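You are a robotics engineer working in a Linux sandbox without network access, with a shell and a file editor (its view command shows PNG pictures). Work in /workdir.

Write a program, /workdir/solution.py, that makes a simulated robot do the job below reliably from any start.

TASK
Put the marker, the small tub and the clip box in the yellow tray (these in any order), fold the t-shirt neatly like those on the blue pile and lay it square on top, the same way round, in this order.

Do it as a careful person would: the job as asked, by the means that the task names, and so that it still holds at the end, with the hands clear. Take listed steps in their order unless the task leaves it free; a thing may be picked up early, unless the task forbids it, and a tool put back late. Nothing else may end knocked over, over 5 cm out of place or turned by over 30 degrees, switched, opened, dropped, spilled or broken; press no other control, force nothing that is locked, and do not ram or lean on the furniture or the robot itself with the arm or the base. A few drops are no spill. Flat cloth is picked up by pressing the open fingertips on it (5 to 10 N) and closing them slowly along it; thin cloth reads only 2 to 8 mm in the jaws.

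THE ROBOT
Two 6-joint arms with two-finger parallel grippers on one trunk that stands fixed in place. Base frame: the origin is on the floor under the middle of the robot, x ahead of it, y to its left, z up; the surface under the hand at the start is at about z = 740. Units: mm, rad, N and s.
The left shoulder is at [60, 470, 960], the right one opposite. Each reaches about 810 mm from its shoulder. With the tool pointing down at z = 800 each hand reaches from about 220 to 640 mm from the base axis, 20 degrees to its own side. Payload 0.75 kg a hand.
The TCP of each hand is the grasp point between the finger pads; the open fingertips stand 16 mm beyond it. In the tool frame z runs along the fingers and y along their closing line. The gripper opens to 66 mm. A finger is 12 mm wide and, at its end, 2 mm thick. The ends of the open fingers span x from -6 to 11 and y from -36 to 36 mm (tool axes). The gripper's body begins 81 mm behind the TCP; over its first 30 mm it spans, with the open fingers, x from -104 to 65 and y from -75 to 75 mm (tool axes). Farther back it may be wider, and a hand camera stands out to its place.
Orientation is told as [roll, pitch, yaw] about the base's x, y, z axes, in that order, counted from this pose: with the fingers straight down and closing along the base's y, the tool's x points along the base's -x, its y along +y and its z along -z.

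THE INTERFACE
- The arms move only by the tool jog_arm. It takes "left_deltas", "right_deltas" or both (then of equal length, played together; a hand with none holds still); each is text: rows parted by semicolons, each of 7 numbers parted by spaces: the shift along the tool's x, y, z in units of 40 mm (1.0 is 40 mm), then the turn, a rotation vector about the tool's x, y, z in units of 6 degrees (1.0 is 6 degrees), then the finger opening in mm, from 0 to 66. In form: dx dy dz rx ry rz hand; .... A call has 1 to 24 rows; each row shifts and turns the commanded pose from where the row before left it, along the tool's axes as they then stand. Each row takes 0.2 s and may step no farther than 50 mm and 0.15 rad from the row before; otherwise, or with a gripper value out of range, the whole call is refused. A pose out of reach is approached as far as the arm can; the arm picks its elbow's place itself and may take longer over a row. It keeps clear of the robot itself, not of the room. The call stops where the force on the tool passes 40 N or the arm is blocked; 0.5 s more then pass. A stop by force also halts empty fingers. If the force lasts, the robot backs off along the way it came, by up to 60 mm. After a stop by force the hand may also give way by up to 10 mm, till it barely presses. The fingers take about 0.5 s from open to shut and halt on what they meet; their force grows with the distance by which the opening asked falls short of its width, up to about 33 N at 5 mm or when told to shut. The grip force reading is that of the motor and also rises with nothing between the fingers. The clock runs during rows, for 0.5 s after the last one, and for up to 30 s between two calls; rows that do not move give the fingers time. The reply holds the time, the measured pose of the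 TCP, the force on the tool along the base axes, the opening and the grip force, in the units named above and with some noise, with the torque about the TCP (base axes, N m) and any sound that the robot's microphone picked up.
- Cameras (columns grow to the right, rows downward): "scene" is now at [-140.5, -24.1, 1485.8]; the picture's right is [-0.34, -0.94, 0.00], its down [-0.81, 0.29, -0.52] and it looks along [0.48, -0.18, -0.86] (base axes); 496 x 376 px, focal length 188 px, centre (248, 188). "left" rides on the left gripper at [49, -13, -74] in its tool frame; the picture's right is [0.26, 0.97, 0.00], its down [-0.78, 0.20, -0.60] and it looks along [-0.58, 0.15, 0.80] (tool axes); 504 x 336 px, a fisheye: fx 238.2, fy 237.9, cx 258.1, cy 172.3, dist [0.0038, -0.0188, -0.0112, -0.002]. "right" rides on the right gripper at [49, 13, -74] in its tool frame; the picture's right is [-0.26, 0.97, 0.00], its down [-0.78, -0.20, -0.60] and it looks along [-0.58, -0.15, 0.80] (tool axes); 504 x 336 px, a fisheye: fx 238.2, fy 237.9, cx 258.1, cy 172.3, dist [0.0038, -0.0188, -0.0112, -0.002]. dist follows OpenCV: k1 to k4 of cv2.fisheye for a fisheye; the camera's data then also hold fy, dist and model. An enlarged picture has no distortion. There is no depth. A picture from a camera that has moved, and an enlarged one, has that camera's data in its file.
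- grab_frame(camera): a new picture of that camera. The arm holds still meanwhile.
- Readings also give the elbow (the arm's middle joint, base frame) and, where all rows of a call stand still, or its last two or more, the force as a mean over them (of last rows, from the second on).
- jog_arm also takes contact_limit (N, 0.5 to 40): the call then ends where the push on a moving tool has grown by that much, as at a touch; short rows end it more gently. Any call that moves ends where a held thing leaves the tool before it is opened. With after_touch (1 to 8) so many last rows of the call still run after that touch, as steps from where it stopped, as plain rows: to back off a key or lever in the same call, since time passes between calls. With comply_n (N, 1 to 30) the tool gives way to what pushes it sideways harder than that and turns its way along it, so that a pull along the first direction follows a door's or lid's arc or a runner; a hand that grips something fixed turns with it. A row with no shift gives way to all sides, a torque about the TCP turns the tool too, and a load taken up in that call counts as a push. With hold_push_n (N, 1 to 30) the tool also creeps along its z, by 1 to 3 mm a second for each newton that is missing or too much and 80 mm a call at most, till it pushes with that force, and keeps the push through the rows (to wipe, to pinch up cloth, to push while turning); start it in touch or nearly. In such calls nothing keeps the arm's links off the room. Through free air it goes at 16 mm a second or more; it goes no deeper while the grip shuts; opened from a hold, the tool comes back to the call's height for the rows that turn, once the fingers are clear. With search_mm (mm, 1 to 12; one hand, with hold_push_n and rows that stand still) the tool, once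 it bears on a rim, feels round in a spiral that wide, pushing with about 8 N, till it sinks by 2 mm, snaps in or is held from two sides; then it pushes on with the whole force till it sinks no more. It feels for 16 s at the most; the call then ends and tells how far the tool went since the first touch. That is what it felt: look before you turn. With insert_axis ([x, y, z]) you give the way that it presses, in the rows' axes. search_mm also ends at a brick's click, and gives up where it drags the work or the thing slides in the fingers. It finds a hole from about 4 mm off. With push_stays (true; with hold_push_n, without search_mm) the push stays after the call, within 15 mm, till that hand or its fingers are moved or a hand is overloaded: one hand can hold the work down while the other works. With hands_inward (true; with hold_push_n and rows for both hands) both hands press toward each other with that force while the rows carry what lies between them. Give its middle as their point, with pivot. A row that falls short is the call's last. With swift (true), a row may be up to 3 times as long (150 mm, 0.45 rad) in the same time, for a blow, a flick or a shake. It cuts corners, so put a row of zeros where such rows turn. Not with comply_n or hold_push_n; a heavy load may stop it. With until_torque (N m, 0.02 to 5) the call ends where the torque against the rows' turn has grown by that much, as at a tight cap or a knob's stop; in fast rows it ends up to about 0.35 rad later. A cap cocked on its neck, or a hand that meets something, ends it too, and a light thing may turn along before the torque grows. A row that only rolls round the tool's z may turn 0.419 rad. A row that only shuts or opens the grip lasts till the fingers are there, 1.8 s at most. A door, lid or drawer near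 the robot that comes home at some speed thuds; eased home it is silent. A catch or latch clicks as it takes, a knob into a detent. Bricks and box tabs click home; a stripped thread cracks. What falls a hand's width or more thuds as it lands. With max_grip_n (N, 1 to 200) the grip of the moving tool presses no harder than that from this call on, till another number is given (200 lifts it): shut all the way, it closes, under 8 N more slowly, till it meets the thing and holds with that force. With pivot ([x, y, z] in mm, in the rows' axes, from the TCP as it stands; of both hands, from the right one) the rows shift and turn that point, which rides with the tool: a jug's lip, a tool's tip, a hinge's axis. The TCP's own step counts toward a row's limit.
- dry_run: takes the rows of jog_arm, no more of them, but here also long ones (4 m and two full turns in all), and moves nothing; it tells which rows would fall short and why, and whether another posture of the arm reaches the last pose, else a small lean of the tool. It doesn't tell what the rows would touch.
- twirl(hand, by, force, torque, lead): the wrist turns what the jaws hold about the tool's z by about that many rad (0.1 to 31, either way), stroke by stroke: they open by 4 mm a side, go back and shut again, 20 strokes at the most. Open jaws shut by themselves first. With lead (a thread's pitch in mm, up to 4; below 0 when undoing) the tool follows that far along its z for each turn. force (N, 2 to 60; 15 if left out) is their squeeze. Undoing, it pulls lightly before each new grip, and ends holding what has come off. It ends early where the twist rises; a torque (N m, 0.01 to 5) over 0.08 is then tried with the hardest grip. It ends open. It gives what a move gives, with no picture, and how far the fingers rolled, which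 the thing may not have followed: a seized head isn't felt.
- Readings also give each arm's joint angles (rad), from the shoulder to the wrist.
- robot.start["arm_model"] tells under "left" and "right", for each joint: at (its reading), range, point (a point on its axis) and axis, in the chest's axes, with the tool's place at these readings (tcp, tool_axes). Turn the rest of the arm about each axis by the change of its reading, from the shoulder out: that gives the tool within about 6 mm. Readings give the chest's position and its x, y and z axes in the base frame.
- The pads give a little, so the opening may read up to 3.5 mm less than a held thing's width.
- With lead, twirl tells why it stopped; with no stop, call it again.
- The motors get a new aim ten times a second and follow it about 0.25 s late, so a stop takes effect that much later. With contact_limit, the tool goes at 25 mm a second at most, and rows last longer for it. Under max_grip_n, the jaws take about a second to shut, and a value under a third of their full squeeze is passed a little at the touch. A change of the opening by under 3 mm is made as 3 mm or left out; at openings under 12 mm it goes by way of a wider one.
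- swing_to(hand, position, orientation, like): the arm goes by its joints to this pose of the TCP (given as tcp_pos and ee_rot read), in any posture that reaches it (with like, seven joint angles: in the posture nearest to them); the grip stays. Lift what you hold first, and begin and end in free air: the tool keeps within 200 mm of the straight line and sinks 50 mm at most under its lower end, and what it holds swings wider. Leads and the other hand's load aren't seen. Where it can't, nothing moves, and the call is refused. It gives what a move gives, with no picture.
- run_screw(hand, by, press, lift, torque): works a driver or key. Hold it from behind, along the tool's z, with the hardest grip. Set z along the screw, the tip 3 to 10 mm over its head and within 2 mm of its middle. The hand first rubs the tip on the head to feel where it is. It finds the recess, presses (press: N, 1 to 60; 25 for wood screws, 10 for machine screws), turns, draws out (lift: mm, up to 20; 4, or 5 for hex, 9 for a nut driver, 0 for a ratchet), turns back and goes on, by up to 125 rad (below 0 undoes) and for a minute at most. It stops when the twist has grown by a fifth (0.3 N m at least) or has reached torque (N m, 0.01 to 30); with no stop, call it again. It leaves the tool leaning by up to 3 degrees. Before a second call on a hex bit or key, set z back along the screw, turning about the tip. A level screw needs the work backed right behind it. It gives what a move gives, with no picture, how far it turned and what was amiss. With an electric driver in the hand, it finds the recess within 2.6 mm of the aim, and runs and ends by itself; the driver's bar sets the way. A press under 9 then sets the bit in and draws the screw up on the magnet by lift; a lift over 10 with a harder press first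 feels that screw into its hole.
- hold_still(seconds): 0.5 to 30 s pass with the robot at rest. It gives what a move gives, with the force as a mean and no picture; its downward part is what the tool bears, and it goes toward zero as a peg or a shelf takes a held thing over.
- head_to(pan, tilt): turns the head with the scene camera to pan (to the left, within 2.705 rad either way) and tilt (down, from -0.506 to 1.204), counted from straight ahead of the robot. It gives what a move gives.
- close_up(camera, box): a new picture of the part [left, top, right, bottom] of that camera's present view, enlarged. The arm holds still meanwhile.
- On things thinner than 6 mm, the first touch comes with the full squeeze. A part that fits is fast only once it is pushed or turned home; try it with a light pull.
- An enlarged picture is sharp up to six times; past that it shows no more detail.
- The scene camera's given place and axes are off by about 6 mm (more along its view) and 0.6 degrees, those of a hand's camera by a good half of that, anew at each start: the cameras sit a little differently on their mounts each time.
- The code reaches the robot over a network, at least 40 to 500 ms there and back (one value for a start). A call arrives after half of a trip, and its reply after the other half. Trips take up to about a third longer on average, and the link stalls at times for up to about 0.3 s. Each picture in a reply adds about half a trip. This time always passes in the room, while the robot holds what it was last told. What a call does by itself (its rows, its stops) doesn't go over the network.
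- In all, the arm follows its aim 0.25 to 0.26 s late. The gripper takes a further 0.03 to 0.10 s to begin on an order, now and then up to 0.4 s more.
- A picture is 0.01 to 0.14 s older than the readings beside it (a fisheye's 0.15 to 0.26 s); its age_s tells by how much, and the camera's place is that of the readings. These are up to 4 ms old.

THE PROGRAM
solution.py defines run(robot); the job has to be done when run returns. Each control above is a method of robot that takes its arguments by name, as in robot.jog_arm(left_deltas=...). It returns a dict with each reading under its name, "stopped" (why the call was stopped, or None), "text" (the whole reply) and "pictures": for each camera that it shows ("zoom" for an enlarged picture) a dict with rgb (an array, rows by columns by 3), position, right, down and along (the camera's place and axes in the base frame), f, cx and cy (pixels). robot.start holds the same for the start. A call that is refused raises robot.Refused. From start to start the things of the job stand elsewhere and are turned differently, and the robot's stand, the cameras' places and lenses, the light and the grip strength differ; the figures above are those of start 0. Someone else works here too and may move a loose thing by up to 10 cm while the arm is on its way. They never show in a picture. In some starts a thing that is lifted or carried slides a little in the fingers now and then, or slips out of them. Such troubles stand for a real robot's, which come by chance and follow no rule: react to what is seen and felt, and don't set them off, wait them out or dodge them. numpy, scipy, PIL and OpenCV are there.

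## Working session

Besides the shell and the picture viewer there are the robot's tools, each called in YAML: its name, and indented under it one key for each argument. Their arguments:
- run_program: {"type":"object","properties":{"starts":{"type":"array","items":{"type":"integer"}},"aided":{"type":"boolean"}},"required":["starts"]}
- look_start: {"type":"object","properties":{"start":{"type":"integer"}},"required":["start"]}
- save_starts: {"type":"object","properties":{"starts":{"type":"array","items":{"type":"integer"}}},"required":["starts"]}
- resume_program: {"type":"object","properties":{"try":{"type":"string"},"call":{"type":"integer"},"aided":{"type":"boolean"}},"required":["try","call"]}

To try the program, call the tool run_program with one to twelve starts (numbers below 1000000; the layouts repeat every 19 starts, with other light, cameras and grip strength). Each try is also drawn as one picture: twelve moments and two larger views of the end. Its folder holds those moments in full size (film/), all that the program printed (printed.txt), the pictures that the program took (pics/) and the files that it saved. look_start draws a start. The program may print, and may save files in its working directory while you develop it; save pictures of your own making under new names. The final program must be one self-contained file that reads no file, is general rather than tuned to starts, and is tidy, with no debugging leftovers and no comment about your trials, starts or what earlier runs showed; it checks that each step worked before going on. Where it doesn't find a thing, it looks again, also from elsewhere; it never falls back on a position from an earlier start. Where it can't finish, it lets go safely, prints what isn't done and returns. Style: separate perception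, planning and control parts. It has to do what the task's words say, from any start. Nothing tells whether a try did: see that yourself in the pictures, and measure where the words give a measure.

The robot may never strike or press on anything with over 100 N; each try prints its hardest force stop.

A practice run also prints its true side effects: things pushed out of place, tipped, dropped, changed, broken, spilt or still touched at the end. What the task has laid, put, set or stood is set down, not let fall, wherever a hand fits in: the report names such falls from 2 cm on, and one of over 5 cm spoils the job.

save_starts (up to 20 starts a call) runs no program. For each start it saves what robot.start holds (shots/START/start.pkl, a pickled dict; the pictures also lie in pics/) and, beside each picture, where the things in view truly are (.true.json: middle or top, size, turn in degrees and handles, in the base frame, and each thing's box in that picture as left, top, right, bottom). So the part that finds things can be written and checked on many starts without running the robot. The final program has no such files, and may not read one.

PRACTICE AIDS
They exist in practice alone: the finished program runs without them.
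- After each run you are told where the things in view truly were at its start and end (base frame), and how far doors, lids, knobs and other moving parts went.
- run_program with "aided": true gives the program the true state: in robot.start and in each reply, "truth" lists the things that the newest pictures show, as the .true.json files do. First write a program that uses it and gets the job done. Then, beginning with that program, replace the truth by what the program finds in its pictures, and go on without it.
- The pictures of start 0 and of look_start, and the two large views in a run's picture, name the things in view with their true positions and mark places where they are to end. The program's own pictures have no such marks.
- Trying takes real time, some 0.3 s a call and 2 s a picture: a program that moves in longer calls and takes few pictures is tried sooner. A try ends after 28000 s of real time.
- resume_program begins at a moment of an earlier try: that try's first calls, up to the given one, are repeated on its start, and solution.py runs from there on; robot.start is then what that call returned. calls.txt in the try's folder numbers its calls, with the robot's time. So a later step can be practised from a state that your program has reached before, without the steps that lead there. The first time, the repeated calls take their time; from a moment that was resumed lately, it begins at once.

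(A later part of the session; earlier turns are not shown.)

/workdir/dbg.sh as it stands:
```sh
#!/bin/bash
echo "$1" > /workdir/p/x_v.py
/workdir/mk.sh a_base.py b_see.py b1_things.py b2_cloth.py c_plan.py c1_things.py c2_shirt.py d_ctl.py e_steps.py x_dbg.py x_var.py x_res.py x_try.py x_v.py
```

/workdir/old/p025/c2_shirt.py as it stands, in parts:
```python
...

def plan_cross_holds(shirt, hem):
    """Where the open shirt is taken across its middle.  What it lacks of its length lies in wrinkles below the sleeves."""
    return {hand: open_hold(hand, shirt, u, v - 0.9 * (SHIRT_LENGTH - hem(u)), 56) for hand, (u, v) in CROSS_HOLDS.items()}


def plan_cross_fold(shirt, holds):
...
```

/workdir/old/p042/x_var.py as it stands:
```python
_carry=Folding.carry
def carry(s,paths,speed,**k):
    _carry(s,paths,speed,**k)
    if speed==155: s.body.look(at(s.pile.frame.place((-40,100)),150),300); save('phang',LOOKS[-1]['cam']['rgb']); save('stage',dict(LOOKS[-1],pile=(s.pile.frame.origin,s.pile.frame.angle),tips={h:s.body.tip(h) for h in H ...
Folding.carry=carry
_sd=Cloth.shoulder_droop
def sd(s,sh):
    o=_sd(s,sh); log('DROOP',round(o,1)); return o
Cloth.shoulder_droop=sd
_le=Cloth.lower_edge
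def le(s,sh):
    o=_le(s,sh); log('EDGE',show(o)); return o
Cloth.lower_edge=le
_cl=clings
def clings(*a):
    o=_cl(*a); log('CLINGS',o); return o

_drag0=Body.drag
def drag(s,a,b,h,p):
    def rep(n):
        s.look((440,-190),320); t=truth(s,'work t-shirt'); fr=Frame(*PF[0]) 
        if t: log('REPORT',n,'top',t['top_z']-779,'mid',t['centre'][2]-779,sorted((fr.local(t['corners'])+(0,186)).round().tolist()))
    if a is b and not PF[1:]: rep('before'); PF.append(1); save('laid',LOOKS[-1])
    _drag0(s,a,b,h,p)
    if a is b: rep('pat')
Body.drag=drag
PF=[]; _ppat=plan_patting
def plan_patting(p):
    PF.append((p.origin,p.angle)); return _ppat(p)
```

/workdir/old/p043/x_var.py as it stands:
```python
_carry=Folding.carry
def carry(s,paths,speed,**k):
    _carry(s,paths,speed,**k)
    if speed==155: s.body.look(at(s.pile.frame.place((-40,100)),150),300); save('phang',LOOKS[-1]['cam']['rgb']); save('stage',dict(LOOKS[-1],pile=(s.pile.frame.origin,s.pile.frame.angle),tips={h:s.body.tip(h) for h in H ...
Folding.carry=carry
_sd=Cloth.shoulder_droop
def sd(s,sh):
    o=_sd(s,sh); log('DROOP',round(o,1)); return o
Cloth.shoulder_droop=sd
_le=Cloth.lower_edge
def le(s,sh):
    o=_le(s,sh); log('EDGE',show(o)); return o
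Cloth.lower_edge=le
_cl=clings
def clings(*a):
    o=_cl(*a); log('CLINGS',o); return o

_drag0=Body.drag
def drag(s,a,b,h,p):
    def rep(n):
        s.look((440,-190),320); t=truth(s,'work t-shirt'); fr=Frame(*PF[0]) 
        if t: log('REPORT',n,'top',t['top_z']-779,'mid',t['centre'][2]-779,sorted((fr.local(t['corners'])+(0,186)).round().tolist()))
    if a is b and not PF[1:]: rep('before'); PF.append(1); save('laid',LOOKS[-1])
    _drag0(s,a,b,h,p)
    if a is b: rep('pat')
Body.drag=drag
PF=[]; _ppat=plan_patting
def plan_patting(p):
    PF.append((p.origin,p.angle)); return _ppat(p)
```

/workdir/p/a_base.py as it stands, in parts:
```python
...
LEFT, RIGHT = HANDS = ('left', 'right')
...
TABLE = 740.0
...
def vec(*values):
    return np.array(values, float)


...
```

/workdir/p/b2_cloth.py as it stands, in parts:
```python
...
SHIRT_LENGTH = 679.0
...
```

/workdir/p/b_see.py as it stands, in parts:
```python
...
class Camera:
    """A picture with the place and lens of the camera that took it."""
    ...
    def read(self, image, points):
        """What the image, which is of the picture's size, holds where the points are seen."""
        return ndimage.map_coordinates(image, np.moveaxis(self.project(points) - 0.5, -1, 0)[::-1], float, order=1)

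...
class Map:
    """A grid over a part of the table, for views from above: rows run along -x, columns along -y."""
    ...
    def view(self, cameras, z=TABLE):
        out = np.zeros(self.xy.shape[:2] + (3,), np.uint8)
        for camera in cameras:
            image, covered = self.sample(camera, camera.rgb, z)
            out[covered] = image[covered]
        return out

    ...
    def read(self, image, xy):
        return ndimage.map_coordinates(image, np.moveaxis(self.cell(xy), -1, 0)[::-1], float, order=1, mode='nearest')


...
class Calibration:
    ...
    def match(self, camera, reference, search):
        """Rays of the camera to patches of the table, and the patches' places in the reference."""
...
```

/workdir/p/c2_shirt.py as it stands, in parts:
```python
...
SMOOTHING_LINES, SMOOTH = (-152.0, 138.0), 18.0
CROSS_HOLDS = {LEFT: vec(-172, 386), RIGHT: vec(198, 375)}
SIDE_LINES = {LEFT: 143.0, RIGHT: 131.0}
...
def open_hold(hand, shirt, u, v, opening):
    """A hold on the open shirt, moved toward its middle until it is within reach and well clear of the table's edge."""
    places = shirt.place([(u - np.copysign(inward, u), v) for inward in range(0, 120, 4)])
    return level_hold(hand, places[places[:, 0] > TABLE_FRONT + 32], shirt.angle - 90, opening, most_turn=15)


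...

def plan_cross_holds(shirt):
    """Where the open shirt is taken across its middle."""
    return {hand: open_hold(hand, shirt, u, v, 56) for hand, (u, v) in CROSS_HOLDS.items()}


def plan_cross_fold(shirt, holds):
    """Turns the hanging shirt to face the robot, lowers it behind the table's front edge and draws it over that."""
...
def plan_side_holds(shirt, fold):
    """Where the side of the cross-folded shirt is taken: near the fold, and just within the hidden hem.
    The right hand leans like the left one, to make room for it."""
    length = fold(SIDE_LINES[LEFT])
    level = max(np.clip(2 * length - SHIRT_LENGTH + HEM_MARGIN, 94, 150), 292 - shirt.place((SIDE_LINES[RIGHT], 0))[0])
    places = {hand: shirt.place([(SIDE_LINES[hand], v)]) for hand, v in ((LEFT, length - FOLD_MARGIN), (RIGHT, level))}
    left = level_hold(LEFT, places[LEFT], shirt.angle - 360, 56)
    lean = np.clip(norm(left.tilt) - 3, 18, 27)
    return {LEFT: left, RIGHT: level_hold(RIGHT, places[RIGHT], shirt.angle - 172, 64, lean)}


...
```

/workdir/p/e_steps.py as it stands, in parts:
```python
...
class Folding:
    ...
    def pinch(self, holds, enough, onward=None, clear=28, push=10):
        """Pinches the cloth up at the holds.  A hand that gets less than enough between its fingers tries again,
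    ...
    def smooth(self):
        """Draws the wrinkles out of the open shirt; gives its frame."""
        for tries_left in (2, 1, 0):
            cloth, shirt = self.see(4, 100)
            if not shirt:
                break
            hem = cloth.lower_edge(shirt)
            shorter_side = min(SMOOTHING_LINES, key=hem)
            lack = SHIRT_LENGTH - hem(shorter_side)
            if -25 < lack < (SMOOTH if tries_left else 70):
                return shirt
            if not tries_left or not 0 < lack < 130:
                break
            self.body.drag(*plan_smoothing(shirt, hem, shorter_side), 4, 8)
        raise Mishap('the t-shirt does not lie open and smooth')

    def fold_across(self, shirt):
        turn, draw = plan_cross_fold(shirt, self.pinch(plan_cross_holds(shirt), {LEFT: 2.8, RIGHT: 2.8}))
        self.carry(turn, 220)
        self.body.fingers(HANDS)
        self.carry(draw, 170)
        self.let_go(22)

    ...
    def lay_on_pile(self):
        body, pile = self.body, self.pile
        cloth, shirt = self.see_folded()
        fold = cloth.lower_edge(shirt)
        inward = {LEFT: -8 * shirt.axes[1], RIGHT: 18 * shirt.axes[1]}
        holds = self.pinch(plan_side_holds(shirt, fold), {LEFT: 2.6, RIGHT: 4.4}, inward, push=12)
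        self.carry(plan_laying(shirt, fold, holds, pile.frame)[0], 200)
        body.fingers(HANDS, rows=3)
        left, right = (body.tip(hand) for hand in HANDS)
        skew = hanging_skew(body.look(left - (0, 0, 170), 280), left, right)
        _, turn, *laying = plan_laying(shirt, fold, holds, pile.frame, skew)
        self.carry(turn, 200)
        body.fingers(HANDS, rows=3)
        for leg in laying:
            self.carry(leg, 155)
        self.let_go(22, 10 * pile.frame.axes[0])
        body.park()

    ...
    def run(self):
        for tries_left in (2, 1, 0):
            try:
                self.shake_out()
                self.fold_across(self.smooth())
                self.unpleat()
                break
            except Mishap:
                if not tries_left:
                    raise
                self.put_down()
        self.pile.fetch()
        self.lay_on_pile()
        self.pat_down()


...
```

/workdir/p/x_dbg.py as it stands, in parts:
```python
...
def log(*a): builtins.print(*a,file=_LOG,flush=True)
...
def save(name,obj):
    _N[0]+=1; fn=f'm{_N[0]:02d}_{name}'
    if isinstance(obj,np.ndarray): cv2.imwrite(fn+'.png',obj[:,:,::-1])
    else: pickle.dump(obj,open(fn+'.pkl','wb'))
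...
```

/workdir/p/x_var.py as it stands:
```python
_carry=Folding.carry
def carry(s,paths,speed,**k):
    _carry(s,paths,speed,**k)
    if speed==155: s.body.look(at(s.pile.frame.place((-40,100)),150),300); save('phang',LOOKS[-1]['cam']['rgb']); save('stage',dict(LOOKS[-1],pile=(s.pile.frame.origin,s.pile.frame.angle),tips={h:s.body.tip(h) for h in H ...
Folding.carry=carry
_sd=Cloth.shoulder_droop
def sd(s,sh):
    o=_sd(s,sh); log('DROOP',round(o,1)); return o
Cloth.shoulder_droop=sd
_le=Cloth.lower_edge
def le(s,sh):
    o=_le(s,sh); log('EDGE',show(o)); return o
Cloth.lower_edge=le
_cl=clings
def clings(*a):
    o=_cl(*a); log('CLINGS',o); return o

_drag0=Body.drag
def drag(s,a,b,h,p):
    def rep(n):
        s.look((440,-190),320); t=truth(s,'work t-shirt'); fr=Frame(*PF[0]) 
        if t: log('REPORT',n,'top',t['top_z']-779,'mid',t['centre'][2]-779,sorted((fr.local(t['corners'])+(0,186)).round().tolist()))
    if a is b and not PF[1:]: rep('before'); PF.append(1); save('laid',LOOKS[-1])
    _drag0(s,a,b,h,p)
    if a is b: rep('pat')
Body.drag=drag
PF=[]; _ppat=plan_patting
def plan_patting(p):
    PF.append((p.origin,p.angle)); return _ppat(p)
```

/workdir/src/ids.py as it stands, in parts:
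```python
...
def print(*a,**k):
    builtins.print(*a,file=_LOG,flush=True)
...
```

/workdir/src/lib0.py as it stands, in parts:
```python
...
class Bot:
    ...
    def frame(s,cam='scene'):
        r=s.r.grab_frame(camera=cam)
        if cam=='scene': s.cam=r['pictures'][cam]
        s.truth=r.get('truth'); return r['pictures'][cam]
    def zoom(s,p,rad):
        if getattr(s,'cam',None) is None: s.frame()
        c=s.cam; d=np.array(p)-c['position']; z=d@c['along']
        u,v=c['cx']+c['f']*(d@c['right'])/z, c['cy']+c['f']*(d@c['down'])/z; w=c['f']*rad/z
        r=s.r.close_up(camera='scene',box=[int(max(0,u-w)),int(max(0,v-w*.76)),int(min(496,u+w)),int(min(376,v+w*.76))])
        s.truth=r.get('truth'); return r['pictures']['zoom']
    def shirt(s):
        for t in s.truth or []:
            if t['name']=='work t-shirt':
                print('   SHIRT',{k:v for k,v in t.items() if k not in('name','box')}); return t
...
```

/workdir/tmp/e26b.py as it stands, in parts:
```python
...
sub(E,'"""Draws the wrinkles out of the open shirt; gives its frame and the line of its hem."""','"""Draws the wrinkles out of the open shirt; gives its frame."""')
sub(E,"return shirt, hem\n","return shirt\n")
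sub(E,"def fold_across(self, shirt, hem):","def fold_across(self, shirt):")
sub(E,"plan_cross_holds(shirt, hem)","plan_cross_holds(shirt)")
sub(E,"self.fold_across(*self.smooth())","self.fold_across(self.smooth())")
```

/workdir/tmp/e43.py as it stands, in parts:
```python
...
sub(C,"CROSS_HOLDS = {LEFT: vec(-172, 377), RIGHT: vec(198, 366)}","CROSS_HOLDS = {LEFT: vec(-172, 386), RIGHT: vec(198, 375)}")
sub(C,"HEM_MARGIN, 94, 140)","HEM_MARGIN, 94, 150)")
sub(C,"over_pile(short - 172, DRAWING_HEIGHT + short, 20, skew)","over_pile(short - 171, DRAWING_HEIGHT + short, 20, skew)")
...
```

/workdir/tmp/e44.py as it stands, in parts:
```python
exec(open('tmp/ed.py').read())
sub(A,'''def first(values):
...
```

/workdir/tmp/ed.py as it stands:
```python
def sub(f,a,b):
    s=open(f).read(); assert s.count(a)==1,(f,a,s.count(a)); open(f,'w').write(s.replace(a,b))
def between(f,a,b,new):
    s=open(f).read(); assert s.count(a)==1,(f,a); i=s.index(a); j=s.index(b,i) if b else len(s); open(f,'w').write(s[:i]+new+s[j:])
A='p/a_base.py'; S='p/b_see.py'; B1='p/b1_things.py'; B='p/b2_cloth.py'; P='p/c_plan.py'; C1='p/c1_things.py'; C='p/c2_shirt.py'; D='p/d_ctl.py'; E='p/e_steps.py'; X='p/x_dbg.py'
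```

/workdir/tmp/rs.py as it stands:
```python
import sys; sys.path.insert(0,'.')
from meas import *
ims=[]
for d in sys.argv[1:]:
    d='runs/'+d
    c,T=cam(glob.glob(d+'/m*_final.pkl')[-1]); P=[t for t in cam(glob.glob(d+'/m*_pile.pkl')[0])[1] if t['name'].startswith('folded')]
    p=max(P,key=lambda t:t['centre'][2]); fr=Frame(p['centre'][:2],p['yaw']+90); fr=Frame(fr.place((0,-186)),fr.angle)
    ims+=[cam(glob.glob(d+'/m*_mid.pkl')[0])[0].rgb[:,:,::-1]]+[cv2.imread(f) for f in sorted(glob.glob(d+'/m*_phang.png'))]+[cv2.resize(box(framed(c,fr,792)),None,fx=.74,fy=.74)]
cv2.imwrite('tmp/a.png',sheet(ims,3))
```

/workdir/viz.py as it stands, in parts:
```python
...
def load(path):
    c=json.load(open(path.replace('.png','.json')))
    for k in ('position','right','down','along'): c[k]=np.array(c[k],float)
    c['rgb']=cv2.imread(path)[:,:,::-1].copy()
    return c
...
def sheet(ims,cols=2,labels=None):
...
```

View /workdir/tmp/a.png

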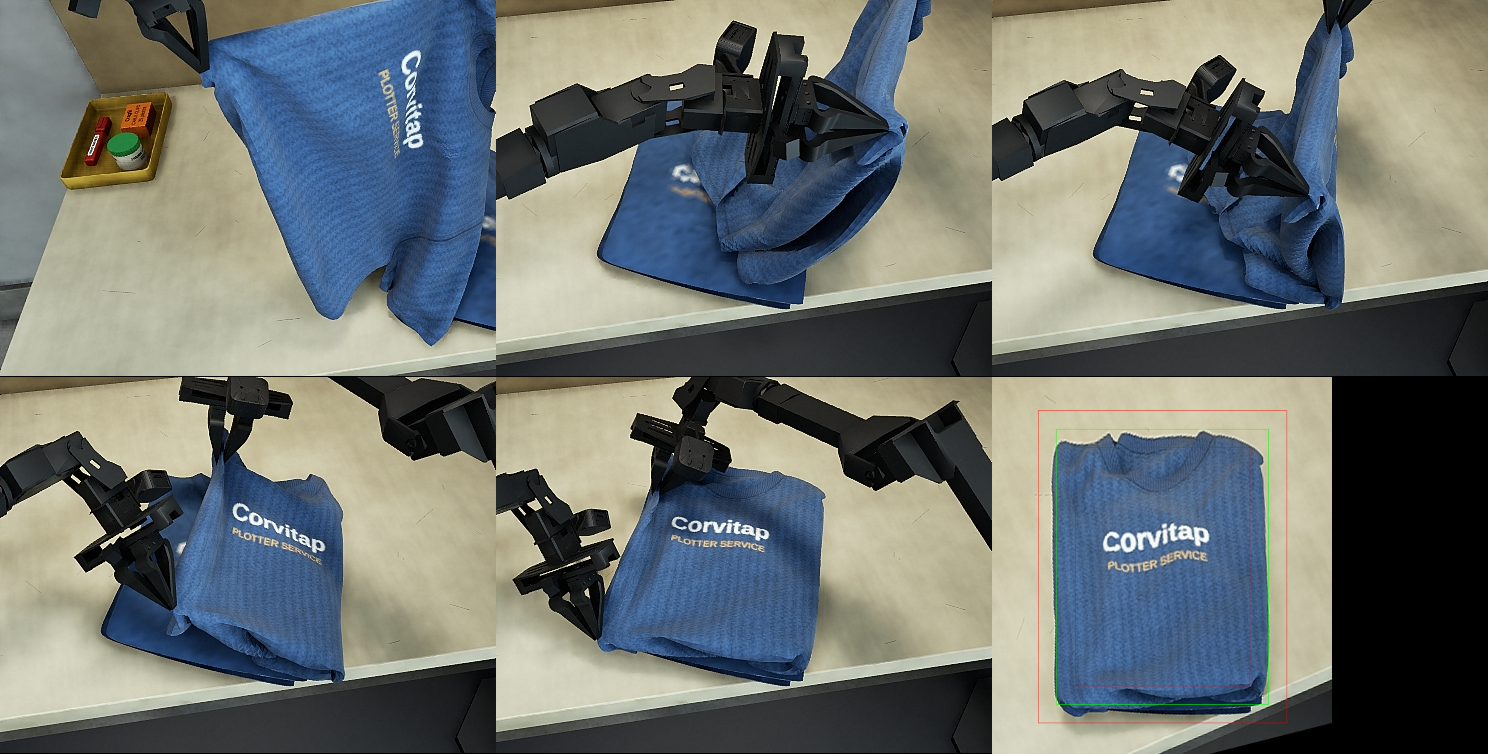

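```bash
cd /workdir && grep -n -A14 "=> smooth" runs/042_start125/log.txt | cut -c1-250 | head -30; for p in p033 p037 p038 p039 p042; do grep -h "^CROSS_HOLDS" old/$p/c2_shirt.py; done; cat > tmp/fl.py <<'EOF'
import glob,re,numpy as np
np.set_printoptions(precision=1,suppress=True,linewidth=200)
rows=[]
for d in sorted(glob.glob('runs/03[3789]*')+glob.glob('runs/042*')):
    try: T=open(d+'/log.txt').read()
    except: continue
    if '=> smooth' not in T or '=> fold_across' not in T: continue
    i=T.rindex('=> smooth'); j=T.rindex('=> fold_across')
    x,y,a=map(float,re.match(r'=> smooth F\((\S+?),(\S+?);(\S+?)\)',T[i:]).groups())
    hem=[float(v) for v in re.findall(r'EDGE (.*)',T[:i])[-1].split()]
    e=re.findall(r'EDGE (.*)',T[j:])
    if not e: continue
    e=[float(v) for v in e[0].split()]
    H=re.findall(r'Folding.pinch.*left:H\((\S+?),(\S+?);.*right:H\((\S+?),(\S+?);',T[i:j])[0]
    l=[l for l in T[i:j].split('\n') if 'max_grip_n' in l]
    if len(l)!=1: print(d,'retry'); continue
    tips=[np.array(t.split(),float) for t in re.findall(r' [LR]\[(.*?)\]',l[0])]; w=[float(v) for v in re.findall(r' w([\d.]+)',l[0])]
    ax=np.array([[-np.sin(np.radians(a)),np.cos(np.radians(a))],[-np.cos(np.radians(a)),-np.sin(np.radians(a))]])
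    loc=lambda p:(np.array(p,float)[:2]-(x,y))@ax.T
    hl,hr=loc(H[:2]),loc(H[2:]); tl,tr=loc(tips[0]),loc(tips[1])
    ns=T[:i].count('Body.drag')
    print(d[5:],'ang',a,'hem',hem,'n',ns,'plan',hl.round(),hr.round(),'off',(tl-hl).round(),(tr-hr).round(),'w',w,'fold',e,'res',round(e[1]-hl[1]),round(e[2]-hr[1]))
    rows.append([e[1]-hl[1],e[2]-hr[1],e[0]-(hl[1]+hr[1])/2,hem[1]-675,hem[2]-675,(tl-hl)[1],(tr-hr)[1],a-97,w[0],w[1],hr[0]-198])
R=np.array(rows); np.save('tmp/fl.npy',R)
print(R.mean(0),R.std(0)); print(np.round(np.corrcoef(R.T)[:3],2)*100)
for k in range(3):
    X=np.c_[R[:,3:],np.ones(len(R))]; b=np.linalg.lstsq(X,R[:,k],rcond=None)[0]; print(k,np.round(b,2).tolist(),R[:,k].std(),(R[:,k]-X@b).std())
EOF
python3 tmp/fl.py
```

```text
141:=> smooth F(459,460;92.0)
142-## Folding.fold_across (F(459,460;92.0)) call 139 t 197.7 real 612
143-## Folding.pinch ({left:H(644,89;-8;[39. -5.]), right:H(274,87;2;[13.  0.])}, {left:2.8, right:2.8}) call 139 t 197.7 real 612
144-  #140 t=201.8 r=615 n=7 {'swift': True} L[643.  96. 847.] e[-1.  7. -3.] a[1. 2. 0.] F[-7.  6. -0.] w56.2 R[270.  83. 849.] e[-4. -4. -1.] a[-1.  1.  1.] F[ -2. -10.  -1.] w56.2 
145-  #141 t=203.2 r=616 n=2 {} L[642.  95. 766.] e[-2.  6. -2.] a[1. 1. 0.] F[-7.  6.  2.] w56.2 R[272.  86. 773.] e[-2. -1.  5.] a[-0.  0.  0.] F[2. 2. 2.] w56.2 
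146-  #142 t=204.3 r=618 n=1 {} L[643.  90. 768.] e[-1.  1.  0.] a[0. 0. 0.] F[-6.  5.  2.] w56.2 R[273.  88. 768.] e[-1.  0. -0.] a[-0.  0.  0.] F[-0.  3.  2.] w56.2 
147-  #143 t=205.7 r=622 n=2 {} L[644.  88. 747.] e[ 0. -1.  5.] a[ 0. -0. -0.] F[-6.  6.  6.] w56.2 R[274.  86. 740.] e[-0. -1. -2.] a[-0.  0.  0.] F[-2. -4.  5.] w56.2 
148-  #144 t=207.2 r=635 n=3 {'hold_push_n': 10, 'insert_axis': [0.43659411678221893, -0.0008774788867545182, 0.8996581607455795]} L[648.  86. 747.] e[ 4. -3.  5.] a[-0. -1. -0.] F[-8.  6.  9.] w56.2 R[275.  88. 740.] e[ 1.  1. -2.] a[ 0. -0.  0.] F[
149-  #145 t=213.3 r=710 n=2 {'max_grip_n': 200, 'hold_push_n': 10, 'insert_axis': [0.43659411678221893, -0.0008774788867545182, 0.8996581607455795]} L[653.  82. 747.] e[ 5. -4. -0.] a[-1. -2. -0.] F[-8.  5. 11.] w5.0 R[277.  89. 740.] e[ 2.  1. -0.]
150-  #146 t=215.0 r=737 n=4 {} L[642.  89. 761.] e[-11.   7. -41.] a[ 2.  2. -0.] F[ 8. -7. -3.] w4.3 R[271.  76. 760.] e[ -6. -13. -35.] a[-3.  1.  0.] F[ 0. -1. -2.] w3.1 
151-=> pinch {left:H(644,89;-8;[39. -5.]), right:H(274,87;2;[13.  0.])}
152-  #150 t=225.8 r=926 n=32 {} L[ 249.  415. 1178.] e[ 4. -5. -2.] a[-0. -1. -0.] F[ 2. -3.  2.] w4.3 R[ 236.   55. 1177.] e[ 1.  5. -3.] a[-0. -0. -0.] F[1. 3. 2.] w3.1 
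153-  #151 t=227.2 r=943 n=2 {} L[ 247.  415. 1177.] e[ 3. -5. -3.] a[-0. -0. -1.] F[ 3. -3.  1.] w4.3 R[ 236.   55. 1176.] e[ 1.  4. -4.] a[-0. -0. -0.] F[1. 2. 1.] w3.1 
154-  #153 t=234.3 r=1044 n=26 {} L[568. 418. 766.] e[-5. -2. -2.] a[-1. -0. -0.] F[-6.  2.  1.] w4.3 R[559.  49. 766.] e[-5. -1. -2.] a[-0.  1. -0.] F[-2. -1.  2.] w2.9 
155-  #154 t=235.8 r=1062 n=2 {} L[569. 418. 766.] e[-4. -2. -2.] a[-0. -0. -0.] F[-6.  1.  1.] w22.3 R[560.  49. 766.] e[-3. -1. -2.] a[-0.  0. -0.] F[0. 3. 1.] w22.1 
CROSS_HOLDS = {LEFT: vec(-172, 381), RIGHT: vec(198, 360)}
CROSS_HOLDS = {LEFT: vec(-172, 373), RIGHT: vec(198, 361)}
CROSS_HOLDS = {LEFT: vec(-172, 373), RIGHT: vec(198, 361)}
CROSS_HOLDS = {LEFT: vec(-172, 377), RIGHT: vec(198, 366)}
CROSS_HOLDS = {LEFT: vec(-172, 377), RIGHT: vec(198, 366)}
033_start79 ang 94.3 hem [671.4, 669.0, 674.0] n 0 plan [-152.  380.] [199. 360.] off [-1.  0.] [-1. -4.] w [3.2, 3.8] fold [381.6, 391.0, 373.0] res 11 13
033_start80 ang 96.0 hem [676.1, 671.0, 681.0] n 1 plan [-164.  380.] [182. 360.] off [-5.  9.] [-2. -6.] w [3.0, 3.5] fold [381.4, 391.0, 372.0] res 11 12
033_start81 ang 96.8 hem [682.0, 680.0, 684.0] n 0 plan [-172.  380.] [170. 359.] off [-13.  10.] [-5. -2.] w [3.9, 4.2] fold [371.2, 377.0, 366.0] res -3 7
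033_start82 ang 95.9 hem [673.5, 675.0, 672.0] n 0 plan [-165.  381.] [186. 361.] off [-8.  7.] [-3. -9.] w [5.5, 3.4] fold [386.0, 394.0, 378.0] res 13 17
033_start83 ang 96.9 hem [673.2, 675.0, 672.0] n 0 plan [-155.  380.] [191. 360.] off [-10.  11.] [-1. -4.] w [3.1, 3.5] fold [388.0, 392.0, 384.0] res 12 24
033_start84 ang 98.1 hem [670.3, 672.0, 668.0] n 0 plan [-160.  380.] [185. 359.] off [-10.  10.] [-0. -2.] w [3.2, 3.8] fold [388.6, 390.0, 387.0] res 10 28
033_start85 ang 96.1 hem [677.2, 675.0, 679.0] n 0 plan [-171.  381.] [178. 360.] off [-8.  6.] [ 1. -5.] w [3.0, 3.2] fold [376.0, 376.0, 376.0] res -5 16
033_start86 ang 97.7 hem [675.2, 674.0, 677.0] n 0 plan [-172.  382.] [178. 360.] off [-6.  4.] [-3. -7.] w [4.0, 3.2] fold [379.7, 393.0, 366.0] res 11 6
033_start87 ang 95.8 hem [670.0, 671.0, 669.0] n 0 plan [-164.  381.] [185. 360.] off [-8.  5.] [-1. -5.] w [3.1, 3.2] fold [390.0, 390.0, 390.0] res 9 30
033_start88 ang 96.3 hem [674.0, 678.0, 670.0] n 0 plan [-172.  381.] [166. 360.] off [-11.   3.] [-4. -7.] w [3.2, 3.2] fold [377.0, 377.0, 377.0] res -4 17
033_start89 ang 98.9 hem [672.7, 671.0, 674.0] n 0 plan [-172.  381.] [174. 359.] off [-7.  7.] [ 3. -7.] w [5.0, 3.5] fold [378.4, 384.0, 372.0] res 3 13
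033_start90 ang 96.4 hem [670.6, 671.0, 670.0] n 0 plan [-169.  381.] [177. 360.] off [-11.  10.] [-1. -2.] w [3.3, 4.0] fold [386.2, 393.0, 379.0] res 12 19
037_start100 ang 98.4 hem [673.0, 673.0, 673.0] n 0 plan [-164.  374.] [190. 361.] off [-5.  7.] [0. 0.] w [7.0, 4.4] fold [382.5, 379.0, 386.0] res 5 25
037_start101 ang 94.4 hem [676.6, 678.0, 676.0] n 1 plan [-173.  373.] [185. 361.] off [-7.  5.] [ 1. -1.] w [3.8, 3.1] fold [372.0, 368.0, 376.0] res -5 15
037_start102 ang 97.8 hem [665.9, 665.0, 667.0] n 0 plan [-171.  374.] [187. 361.] off [-6.  6.] [-3. -6.] w [4.3, 3.2] fold [385.7, 388.0, 383.0] res 14 22
037_start91 ang 96.6 hem [672.7, 674.0, 671.0] n 0 plan [-172.  373.] [182. 362.] off [-9.  7.] [-1. -3.] w [3.2, 3.2] fold [379.2, 375.0, 384.0] res 2 22
037_start92 ang 97.1 hem [674.7, 677.0, 672.0] n 0 plan [-172.  373.] [186. 362.] off [-8.  6.] [-1. -4.] w [3.2, 3.2] fold [380.3, 379.0, 381.0] res 6 19
037_start93 ang 96.0 hem [678.0, 678.0, 678.0] n 0 plan [-173.  372.] [174. 361.] off [-7.  6.] [-2. -4.] w [3.2, 3.6] fold [379.0, 381.0, 377.0] res 9 16
037_start94 ang 96.4 hem [675.6, 675.0, 676.0] n 0 plan [-172.  372.] [178. 360.] off [-8.  7.] [ 1. -2.] w [3.5, 4.2] fold [375.0, 375.0, 375.0] res 3 15
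037_start95 ang 97.9 hem [674.0, 676.0, 672.0] n 0 plan [-172.  373.] [186. 361.] off [-9.  9.] [ 1. -3.] w [3.7, 3.4] fold [377.5, 379.0, 376.0] res 6 15
037_start96 ang 99.1 hem [677.5, 686.0, 669.0] n 1 plan [-165.  373.] [181. 361.] off [-6.  5.] [-2. -3.] w [3.0, 4.4] fold [376.0, 382.0, 370.0] res 9 9
037_start98 ang 99.0 hem [677.3, 678.0, 676.0] n 0 plan [-172.  373.] [122. 361.] off [-8.  5.] [-3. -2.] w [5.0, 3.0] fold [375.2, 377.0, 374.0] res 4 13
037_start99 ang 97.4 hem [677.8, 680.0, 676.0] n 0 plan [-172.  373.] [166. 362.] off [-10.   6.] [ 0. -4.] w [3.4, 4.2] fold [371.6, 372.0, 371.0] res -1 9
038_start103 ang 98.6 hem [674.4, 683.0, 666.0] n 0 plan [-172.  373.] [181. 361.] off [-12.   9.] [-2. -1.] w [3.6, 4.0] fold [372.6, 369.0, 376.0] res -4 15
038_start104 ang 98.7 hem [667.8, 669.0, 667.0] n 1 plan [-173.  373.] [178. 361.] off [-5.  6.] [ 2. -3.] w [3.3, 3.6] fold [365.0, 365.0, 365.0] res -8 4
038_start105 ang 98.3 hem [664.7, 670.0, 660.0] n 2 plan [-172.  373.] [175. 361.] off [-13.   8.] [-1. -3.] w [6.7, 3.3] fold [370.0, 370.0, 370.0] res -3 9
038_start106 ang 98.6 hem [680.0, 680.0, 680.0] n 0 plan [-172.  374.] [178. 361.] off [-10.   5.] [ 0. -5.] w [3.1, 3.7] fold [374.7, 376.0, 374.0] res 2 13
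038_start107 ang 98.1 hem [672.3, 673.0, 671.0] n 0 plan [-172.  373.] [182. 361.] off [-12.   8.] [-5. -4.] w [3.4, 3.4] fold [378.3, 376.0, 380.0] res 3 19
038_start108 ang 96.9 hem [673.6, 678.0, 669.0] n 0 plan [-171.  373.] [187. 361.] off [-7.  7.] [ 2. -4.] w [5.4, 4.4] fold [375.1, 377.0, 373.0] res 4 12
038_start109 ang 97.2 hem [669.9, 669.0, 671.0] n 0 plan [-172.  372.] [191. 361.] off [-7.  8.] [-0. -2.] w [5.4, 3.6] fold [379.8, 378.0, 382.0] res 6 21
038_start110 ang 97.0 hem [676.7, 678.0, 675.0] n 0 plan [-172.  373.] [182. 361.] off [-12.   8.] [-2. -6.] w [4.0, 3.7] fold [369.2, 366.0, 372.0] res -7 11
038_start111 ang 97.5 hem [664.3, 659.0, 669.0] n 2 plan [-172.  373.] [175. 360.] off [-11.  11.] [-1. -1.] w [3.1, 3.7] fold [368.0, 365.0, 371.0] res -8 11
038_start112 ang 95.5 hem [669.0, 674.0, 664.0] n 0 plan [-172.  373.] [174. 361.] off [-8.  7.] [-0. -5.] w [3.2, 3.2] fold [383.6, 387.0, 381.0] res 14 20
038_start116 ang 95.6 hem [677.6, 678.0, 677.0] n 0 plan [-172.  373.] [182. 361.] off [-10.   9.] [-3. -2.] w [4.1, 3.2] fold [370.0, 370.0, 370.0] res -3 9
038_start117 ang 92.8 hem [672.1, 673.0, 671.0] n 0 plan [-172.  374.] [178. 362.] off [-4.  3.] [-1. -5.] w [4.4, 4.0] fold [382.2, 380.0, 384.0] res 6 22
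039_start113 ang 96.7 hem [679.0, 676.0, 682.0] n 0 plan [-171.  377.] [179. 366.] off [-7.  7.] [-3. -9.] w [3.1, 3.4] fold [375.0, 375.0, 375.0] res -2 9
039_start114 ang 97.4 hem [674.7, 677.0, 672.0] n 0 plan [-173.  376.] [186. 366.] off [-6.  9.] [-2. -6.] w [4.6, 3.1] fold [380.0, 380.0, 380.0] res 4 14
039_start115 ang 88.8 hem [677.9, 679.0, 676.0] n 1 plan [-173.  376.] [173. 366.] off [-7.  7.] [-7. -5.] w [3.4, 3.4] fold [389.2, 389.0, 390.0] res 13 24
039_start118 ang 97.7 hem [676.9, 679.0, 675.0] n 0 plan [-172.  377.] [178. 366.] off [-9.  8.] [-3. -6.] w [3.4, 4.2] fold [382.1, 380.0, 384.0] res 3 18
039_start119 ang 94.4 hem [678.9, 676.0, 682.0] n 1 plan [-168.  377.] [199. 366.] off [-12.   7.] [-0. -1.] w [4.2, 4.0] fold [387.0, 390.0, 384.0] res 13 18
039_start120 ang 91.6 hem [680.5, 677.0, 684.0] n 1 plan [-173.  377.] [198. 366.] off [-8.  8.] [-1. -2.] w [3.6, 3.6] fold [383.2, 387.0, 379.0] res 10 13
039_start121 ang 97.5 hem [675.0, 675.0, 675.0] n 0 plan [-171.  378.] [182. 366.] off [-10.  12.] [-2. -3.] w [3.2, 3.5] fold [372.3, 374.0, 371.0] res -4 5
039_start122 ang 97.4 hem [670.3, 668.0, 673.0] n 0 plan [-172.  377.] [187. 366.] off [-8. 10.] [ 0. -4.] w [3.3, 4.0] fold [384.8, 386.0, 383.0] res 9 17
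039_start123 ang 98.4 hem [671.8, 677.0, 666.0] n 0 plan [-143.  377.] [199. 366.] off [-11.  12.] [0. 1.] w [3.8, 4.6] fold [382.0, 374.0, 390.0] res -3 24
039_start130 ang 97.9 hem [670.0, 670.0, 670.0] n 0 plan [-172.  377.] [182. 366.] off [-8.  6.] [-1. -6.] w [5.6, 4.3] fold [383.0, 383.0, 383.0] res 6 17
039_start135 ang 98.0 hem [679.6, 680.0, 679.0] n 0 plan [-172.  378.] [182. 366.] off [-7.  5.] [-4. -7.] w [3.1, 3.9] fold [380.0, 378.0, 382.0] res 0 16
039_start136 ang 93.5 hem [674.4, 672.0, 677.0] n 0 plan [-171.  377.] [187. 366.] off [-4.  3.] [-0. -6.] w [3.5, 4.0] fold [386.8, 392.0, 381.0] res 15 15
042_start124 ang 97.4 hem [683.4, 681.0, 686.0] n 0 plan [-172.  377.] [186. 366.] off [-10.   5.] [-2. -8.] w [4.6, 3.2] fold [375.7, 381.0, 371.0] res 4 5
042_start125 ang 92.0 hem [665.7, 668.0, 663.0] n 0 plan [-172.  377.] [198. 366.] off [-9.  7.] [-3. -2.] w [5.0, 3.4] fold [396.0, 388.0, 404.0] res 11 38
042_start126 ang 95.7 hem [670.0, 670.0, 670.0] n 0 plan [-171.  377.] [182. 366.] off [-7.  9.] [-0. -3.] w [3.4, 3.6] fold [383.0, 383.0, 383.0] res 6 17
042_start127 ang 97.8 hem [665.3, 667.0, 664.0] n 0 plan [-164.  377.] [193. 366.] off [-6.  6.] [ -1. -10.] w [7.6, 3.5] fold [373.7, 377.0, 371.0] res 0 5
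042_start128 ang 99.6 hem [676.3, 683.0, 670.0] n 0 plan [-167.  377.] [191. 366.] off [-9. 12.] [-1. -1.] w [3.2, 3.5] fold [384.5, 383.0, 386.0] res 6 20
042_start129 ang 96.3 hem [678.3, 678.0, 679.0] n 0 plan [-172.  377.] [170. 366.] off [-11.   8.] [-2. -5.] w [3.0, 3.9] fold [380.0, 380.0, 380.0] res 3 14
042_start131 ang 96.4 hem [680.0, 682.0, 678.0] n 0 plan [-172.  378.] [174. 367.] off [-9.  8.] [-2. -2.] w [3.6, 4.3] fold [380.8, 383.0, 379.0] res 5 12
042_start132 ang 95.0 hem [674.4, 673.0, 676.0] n 0 plan [-172.  377.] [187. 366.] off [-9.  6.] [ 1. -4.] w [3.1, 3.6] fold [378.0, 378.0, 378.0] res 1 12
042_start134 ang 97.7 hem [673.5, 677.0, 670.0] n 0 plan [-160.  377.] [191. 366.] off [-10.  11.] [-1. -3.] w [7.4, 3.8] fold [382.9, 377.0, 388.0] res 0 22
042_start139 ang 91.7 hem [671.6, 670.0, 673.0] n 0 plan [-168.  377.] [198. 366.] off [-8.  7.] [-0. -3.] w [3.0, 3.5] fold [391.6, 391.0, 392.0] res 14 26
042_start140 ang 95.9 hem [671.0, 673.0, 669.0] n 0 plan [-172.  378.] [186. 367.] off [-10.   8.] [ 1. -1.] w [8.0, 3.2] fold [394.0, 394.0, 394.0] res 16 27
042_start142 ang 97.6 hem [670.7, 670.0, 671.0] n 1 plan [-164.  377.] [182. 366.] off [-10.   8.] [-0. -2.] w [3.3, 3.4] fold [379.0, 386.0, 372.0] res 9 6
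[  4.6  15.9  10.2  -0.4  -1.8   7.3  -3.8  -0.4   4.    3.6 -16. ] [ 6.4  6.9  5.7  4.9  5.4  2.4  2.3  2.1  1.2  0.4 11.2]
[[100.  46.  84. -16.  -2. -14.  -6. -39.   4.  -6.  26.]
 [ 46. 100.  87. -16. -36.  11.  28. -35.  10.  -3.  30.]
 [ 84.  87. 100. -19. -23.  -1.  13. -43.   8.  -5.  33.]]
0 [-0.07, -0.06, -0.16, -0.14, -1.08, 0.23, -0.11, 0.09, 5.53] 6.38391738861102 5.703657625198661
1 [0.11, -0.51, 0.18, 0.52, -1.41, 0.17, -0.8, 0.08, 18.62] 6.873172809331847 5.428169966178519
2 [0.02, -0.29, 0.02, 0.18, -1.24, 0.2, -0.39, 0.09, 11.79] 5.687709697035066 4.668101270648202
```

```bash
cd /workdir && ls runs/043_start152/pics/*zoom.png | tr '\n' ' ' | sed 's#runs/043_start152/pics/##g'; python3 - <<'EOF'
import sys; sys.path.insert(0,'.')
from meas import *
d='runs/043_start152/pics/'
fs=sorted(glob.glob(d+'*zoom.png')); n=[int(f.split('/')[-1][:3]) for f in fs]
W=Map((170,900),(-380,570),1.1)
ims=[]
for a in [x for x in n if 150<x<215 and x+1 in n and x+2 not in n]:
    cs=[Camera(load(d+f'{k:03d}_zoom.png')) for k in (a,a+1)]
    im=W.view(cs,TABLE+6)[:,:,::-1].astype(float); ims.append((np.clip((im/255)**.8*330-20,0,255).astype(np.uint8),a))
print([i[1] for i in ims])
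ims=ims[-4:]
cv2.imwrite('tmp/a.png',sheet([i[0] for i in ims],2,[i[1] for i in ims]))
EOF
```

```text
006_zoom.png 007_zoom.png 008_zoom.png 009_zoom.png 044_zoom.png 057_zoom.png 067_zoom.png 078_zoom.png 086_zoom.png 098_zoom.png 108_zoom.png 111_zoom.png 113_zoom.png 114_zoom.png 115_zoom.png 116_zoom.png 117_zoom.png 132_zoom.png 133_zoom.png 134_zoom.png 136_zoom.png 155_zoom.png 156_zoom.png 159_zoom.png 160_zoom.png 182_zoom.png 183_zoom.png 195_zoom.png 196_zoom.png 198_zoom.png 210_zoom.png 211_zoom.png 212_zoom.png 227_zoom.png 281_zoom.png 282_zoom.png 291_zoom.png 300_zoom.png 308_zoom.png 316_zoom.png 317_zoom.png 318_zoom.png 319_zoom.png 320_zoom.png 336_zoom.png 337_zoom.png 338_zoom.png [155, 159, 182, 195, 211]
```

View /workdir/tmp/a.png

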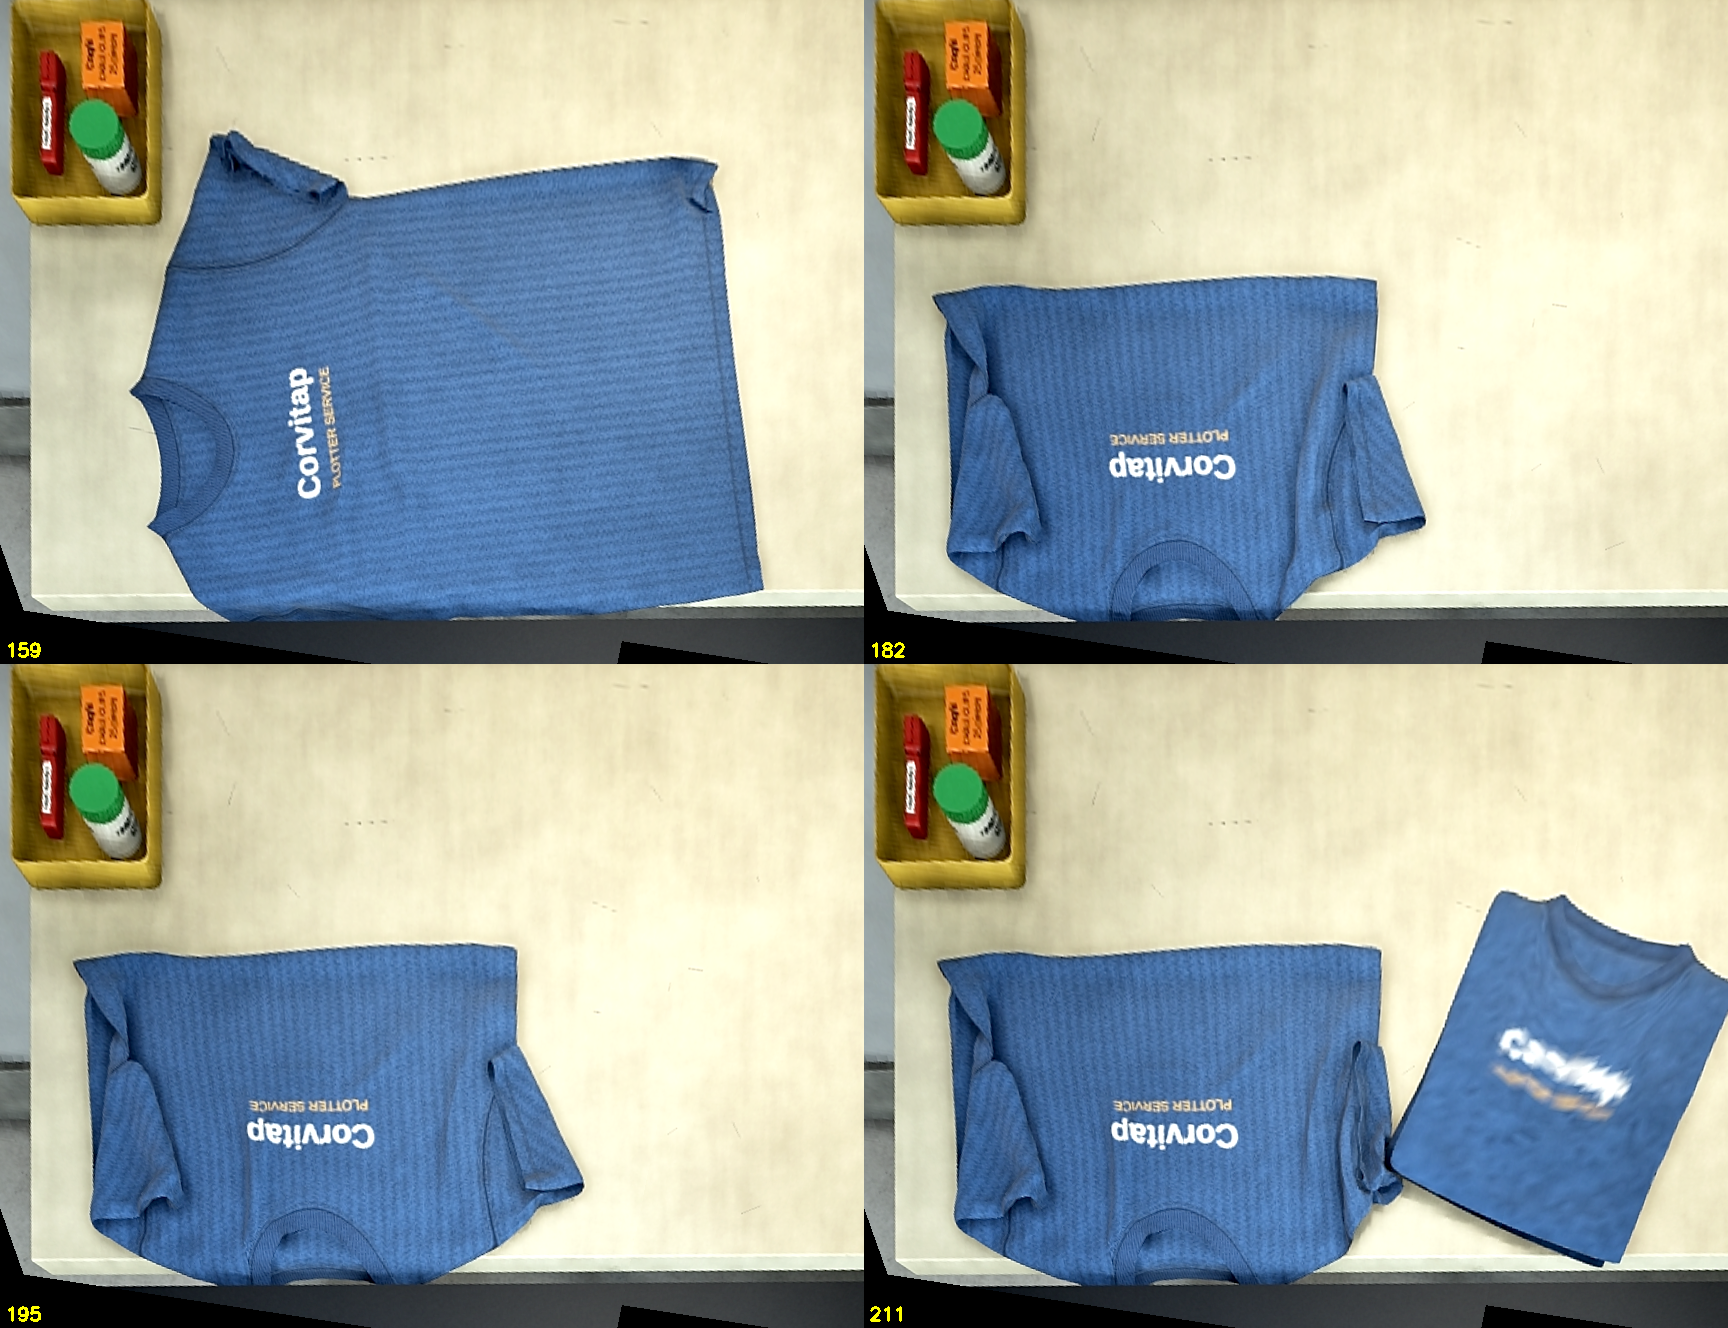

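```bash
cd /workdir && cat > tmp/e45.py <<'EOF'
exec(open('tmp/ed.py').read())
sub(C,"CROSS_HOLDS = {LEFT: vec(-172, 386), RIGHT: vec(198, 375)}","CROSS_HOLDS = {LEFT: vec(-172, 381), RIGHT: vec(198, 369)}")
sub(C,"HEM_MARGIN, 94, 150)","HEM_MARGIN, 94, 140)")
sub(C,'''def plan_cross_holds(shirt):
    """Where the open shirt is taken across its middle."""
    return {hand: open_hold(hand, shirt, u, v, 56) for hand, (u, v) in CROSS_HOLDS.items()}
''','''def plan_cross_holds(shirt, hem):
    """Where the open shirt is taken across its middle.  Slack that is left in it will lengthen its upper half."""
    return {hand: open_hold(hand, shirt, u, v - 0.4 * np.clip(SHIRT_LENGTH - hem(u), 0, 20), 56)
            for hand, (u, v) in CROSS_HOLDS.items()}
''')
sub(E,'''gives its frame."""
        for tries_left in (2, 1, 0):''','''gives its frame and its hem."""
        for tries_left in (2, 1, 0):''')
sub(E,'''                return shirt
            if not tries_left or''','''                return shirt, hem
            if not tries_left or''')
sub(E,'''    def fold_across(self, shirt):
        turn, draw = plan_cross_fold(shirt, self.pinch(plan_cross_holds(shirt), {LEFT''','''    def fold_across(self, shirt, hem):
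        turn, draw = plan_cross_fold(shirt, self.pinch(plan_cross_holds(shirt, hem), {LEFT''')
sub(E,"self.fold_across(self.smooth())","self.fold_across(*self.smooth())")
sub(E,"RIGHT: 18 * shirt.axes[1]}","RIGHT: 14 * shirt.axes[1]}")
sub(E,"{LEFT: 2.6, RIGHT: 4.4}","{LEFT: 2.6, RIGHT: 5.4}")
EOF
python3 tmp/e45.py && ./dbg.sh pass && python3 mock.py 7
```

```text
Not done: the t-shirt is not folded neatly on the pile (the t-shirt does not lie square on the pile).
push (F(436,-166;-18.0), F(562,-740;10.0), 104.3) -> F(421,-268;1.9) contact [143.  55.]
push (F(421,-268;1.9), F(562,-740;10.0), 1000) -> F(456,-429;22.7) contact [143.  36.]
push (F(456,-429;22.7), F(562,-740;10.0), 1000) -> F(517,-582;20.6) contact [143.  -4.]
push (F(517,-582;20.6), F(562,-740;10.0), 1000) -> F(562,-740;11.2) contact [143. -16.]
7 ok 314
```

resume_program:
  try: "043_start152"
  call: 178
  aided: true

```text
start 152: the program ran to its end; ended at 307 s after 32 calls; force stops 0; side effects: tee pile was pushed out of place; picture: runs/046_start152/film.png
truly, at the start (base frame, mm): marker middle [644.0, 165.0, 750.0], turned -50.0 degrees; yellow tray top [347.0, 167.0, 744.0], turned -89.0 degrees; small tub middle [491.0, 227.0, 763.0], turned -79.0 degrees; clip box middle [515.0, 84.0, 754.0], turned -105.0 degrees; work t-shirt middle [543.0, -171.0, 757.0], its own corners (two of the hem, then the upper outer ends) [[769.0, -450.0, 742.0], [291.0, -436.0, 742.0], [457.0, 14.0, 743.0], [637.0, -1.0, 741.0]], the middle of its top edge [566.0, -48.0, 776.0], 49% lying open; yellow tray middle [347.0, 167.0, 755.0], turned -89.0 degrees
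truly, at the end (base frame, mm): marker middle [775.0, 513.0, 754.0], turned -1.0 degrees; yellow tray top [774.0, 473.0, 744.0], turned 0.0 degrees; small tub middle [720.0, 444.0, 767.0], turned -3.0 degrees; clip box middle [818.0, 447.0, 758.0], turned 1.0 degrees; work t-shirt middle [429.0, -192.0, 790.0], its own corners (two of the hem, then the upper outer ends) [[543.0, -185.0, 787.0], [528.0, -282.0, 786.0], [512.0, -178.0, 780.0], [463.0, -247.0, 788.0]], the middle of its top edge [585.0, -246.0, 782.0], 31% lying open; folded blue t-shirt middle [440.0, -195.0, 769.0], turned -113.0 degrees; folded blue t-shirt middle [453.0, -188.0, 749.0], turned -116.0 degrees
```

```bash
cd /workdir; d=$(ls -d runs/*start152 | tail -1); echo $d; grep -o "^  #[0-9]*\| w[0-9.]*\|max_grip\| [LR]\[[^]]*\]\|SKEW.*" $d/log.txt | tr '\n' ' ' | sed 's/  #/\n#/g'; python3 tmp/rs.py ${d#runs/}
```

```text
runs/046_start152

#4  L[576.  95. 860.]  w55.9  R[333.  89. 853.]  w65.5 
#5  L[580.  91. 784.]  w55.9  R[334.  93. 777.]  w65.5 
#6  L[579.  90. 766.]  w55.9  R[331.  93. 763.]  w65.5 
#7  R[330. 101. 767.]  w65.5 
#8  L[580.  89. 745.]  w55.7  R[331. 104. 750.]  w62.7 
#9  L[583.  87. 745.]  w55.9  R[332. 106. 750.]  w62.9 
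#10 max_grip  L[589.  84. 744.]  w4.6  R[338. 112. 749.]  w5.9 
#11  L[578.  93. 760.]  w4.4  R[334.  99. 767.]  w5.9 
#15  L[ 353.  144. 1178.]  w3.6  R[ 425.  -89. 1191.]  w5.7 
#16  L[ 353.  144. 1178.]  w3.6  R[ 426.  -89. 1191.]  w5.7 SKEW -2.4 dz -12.5 
#18  L[ 324.  -19. 1242.]  w3.6  R[ 553. -121. 1245.]  w5.5 
#19  L[ 325.  -19. 1243.]  w3.6  R[ 554. -121. 1245.]  w5.5 
#20  L[ 226. -270. 1098.]  w3.6  R[ 450. -390. 1094.]  w5.5 
#22  L[ 240. -224. 1000.]  w3.6  R[ 469. -330. 1005.]  w5.5 
#24  L[291. -90. 882.]  w3.4  R[ 520. -196.  882.]  w5.3 
#26  L[320.  -2. 794.]  w3.6  R[ 552. -113.  801.]  w5.5 
#28  L[320.  -1. 794.]  w21.7  R[ 552. -113.  797.]  w22.4 
#29  L[355.  30. 919.]  w21.7  R[ 564. -115.  913.]  w22.4 
#30  L[339. 477. 971.]  w21.7  R[ 342. -479.  972.]  w22.4 
```

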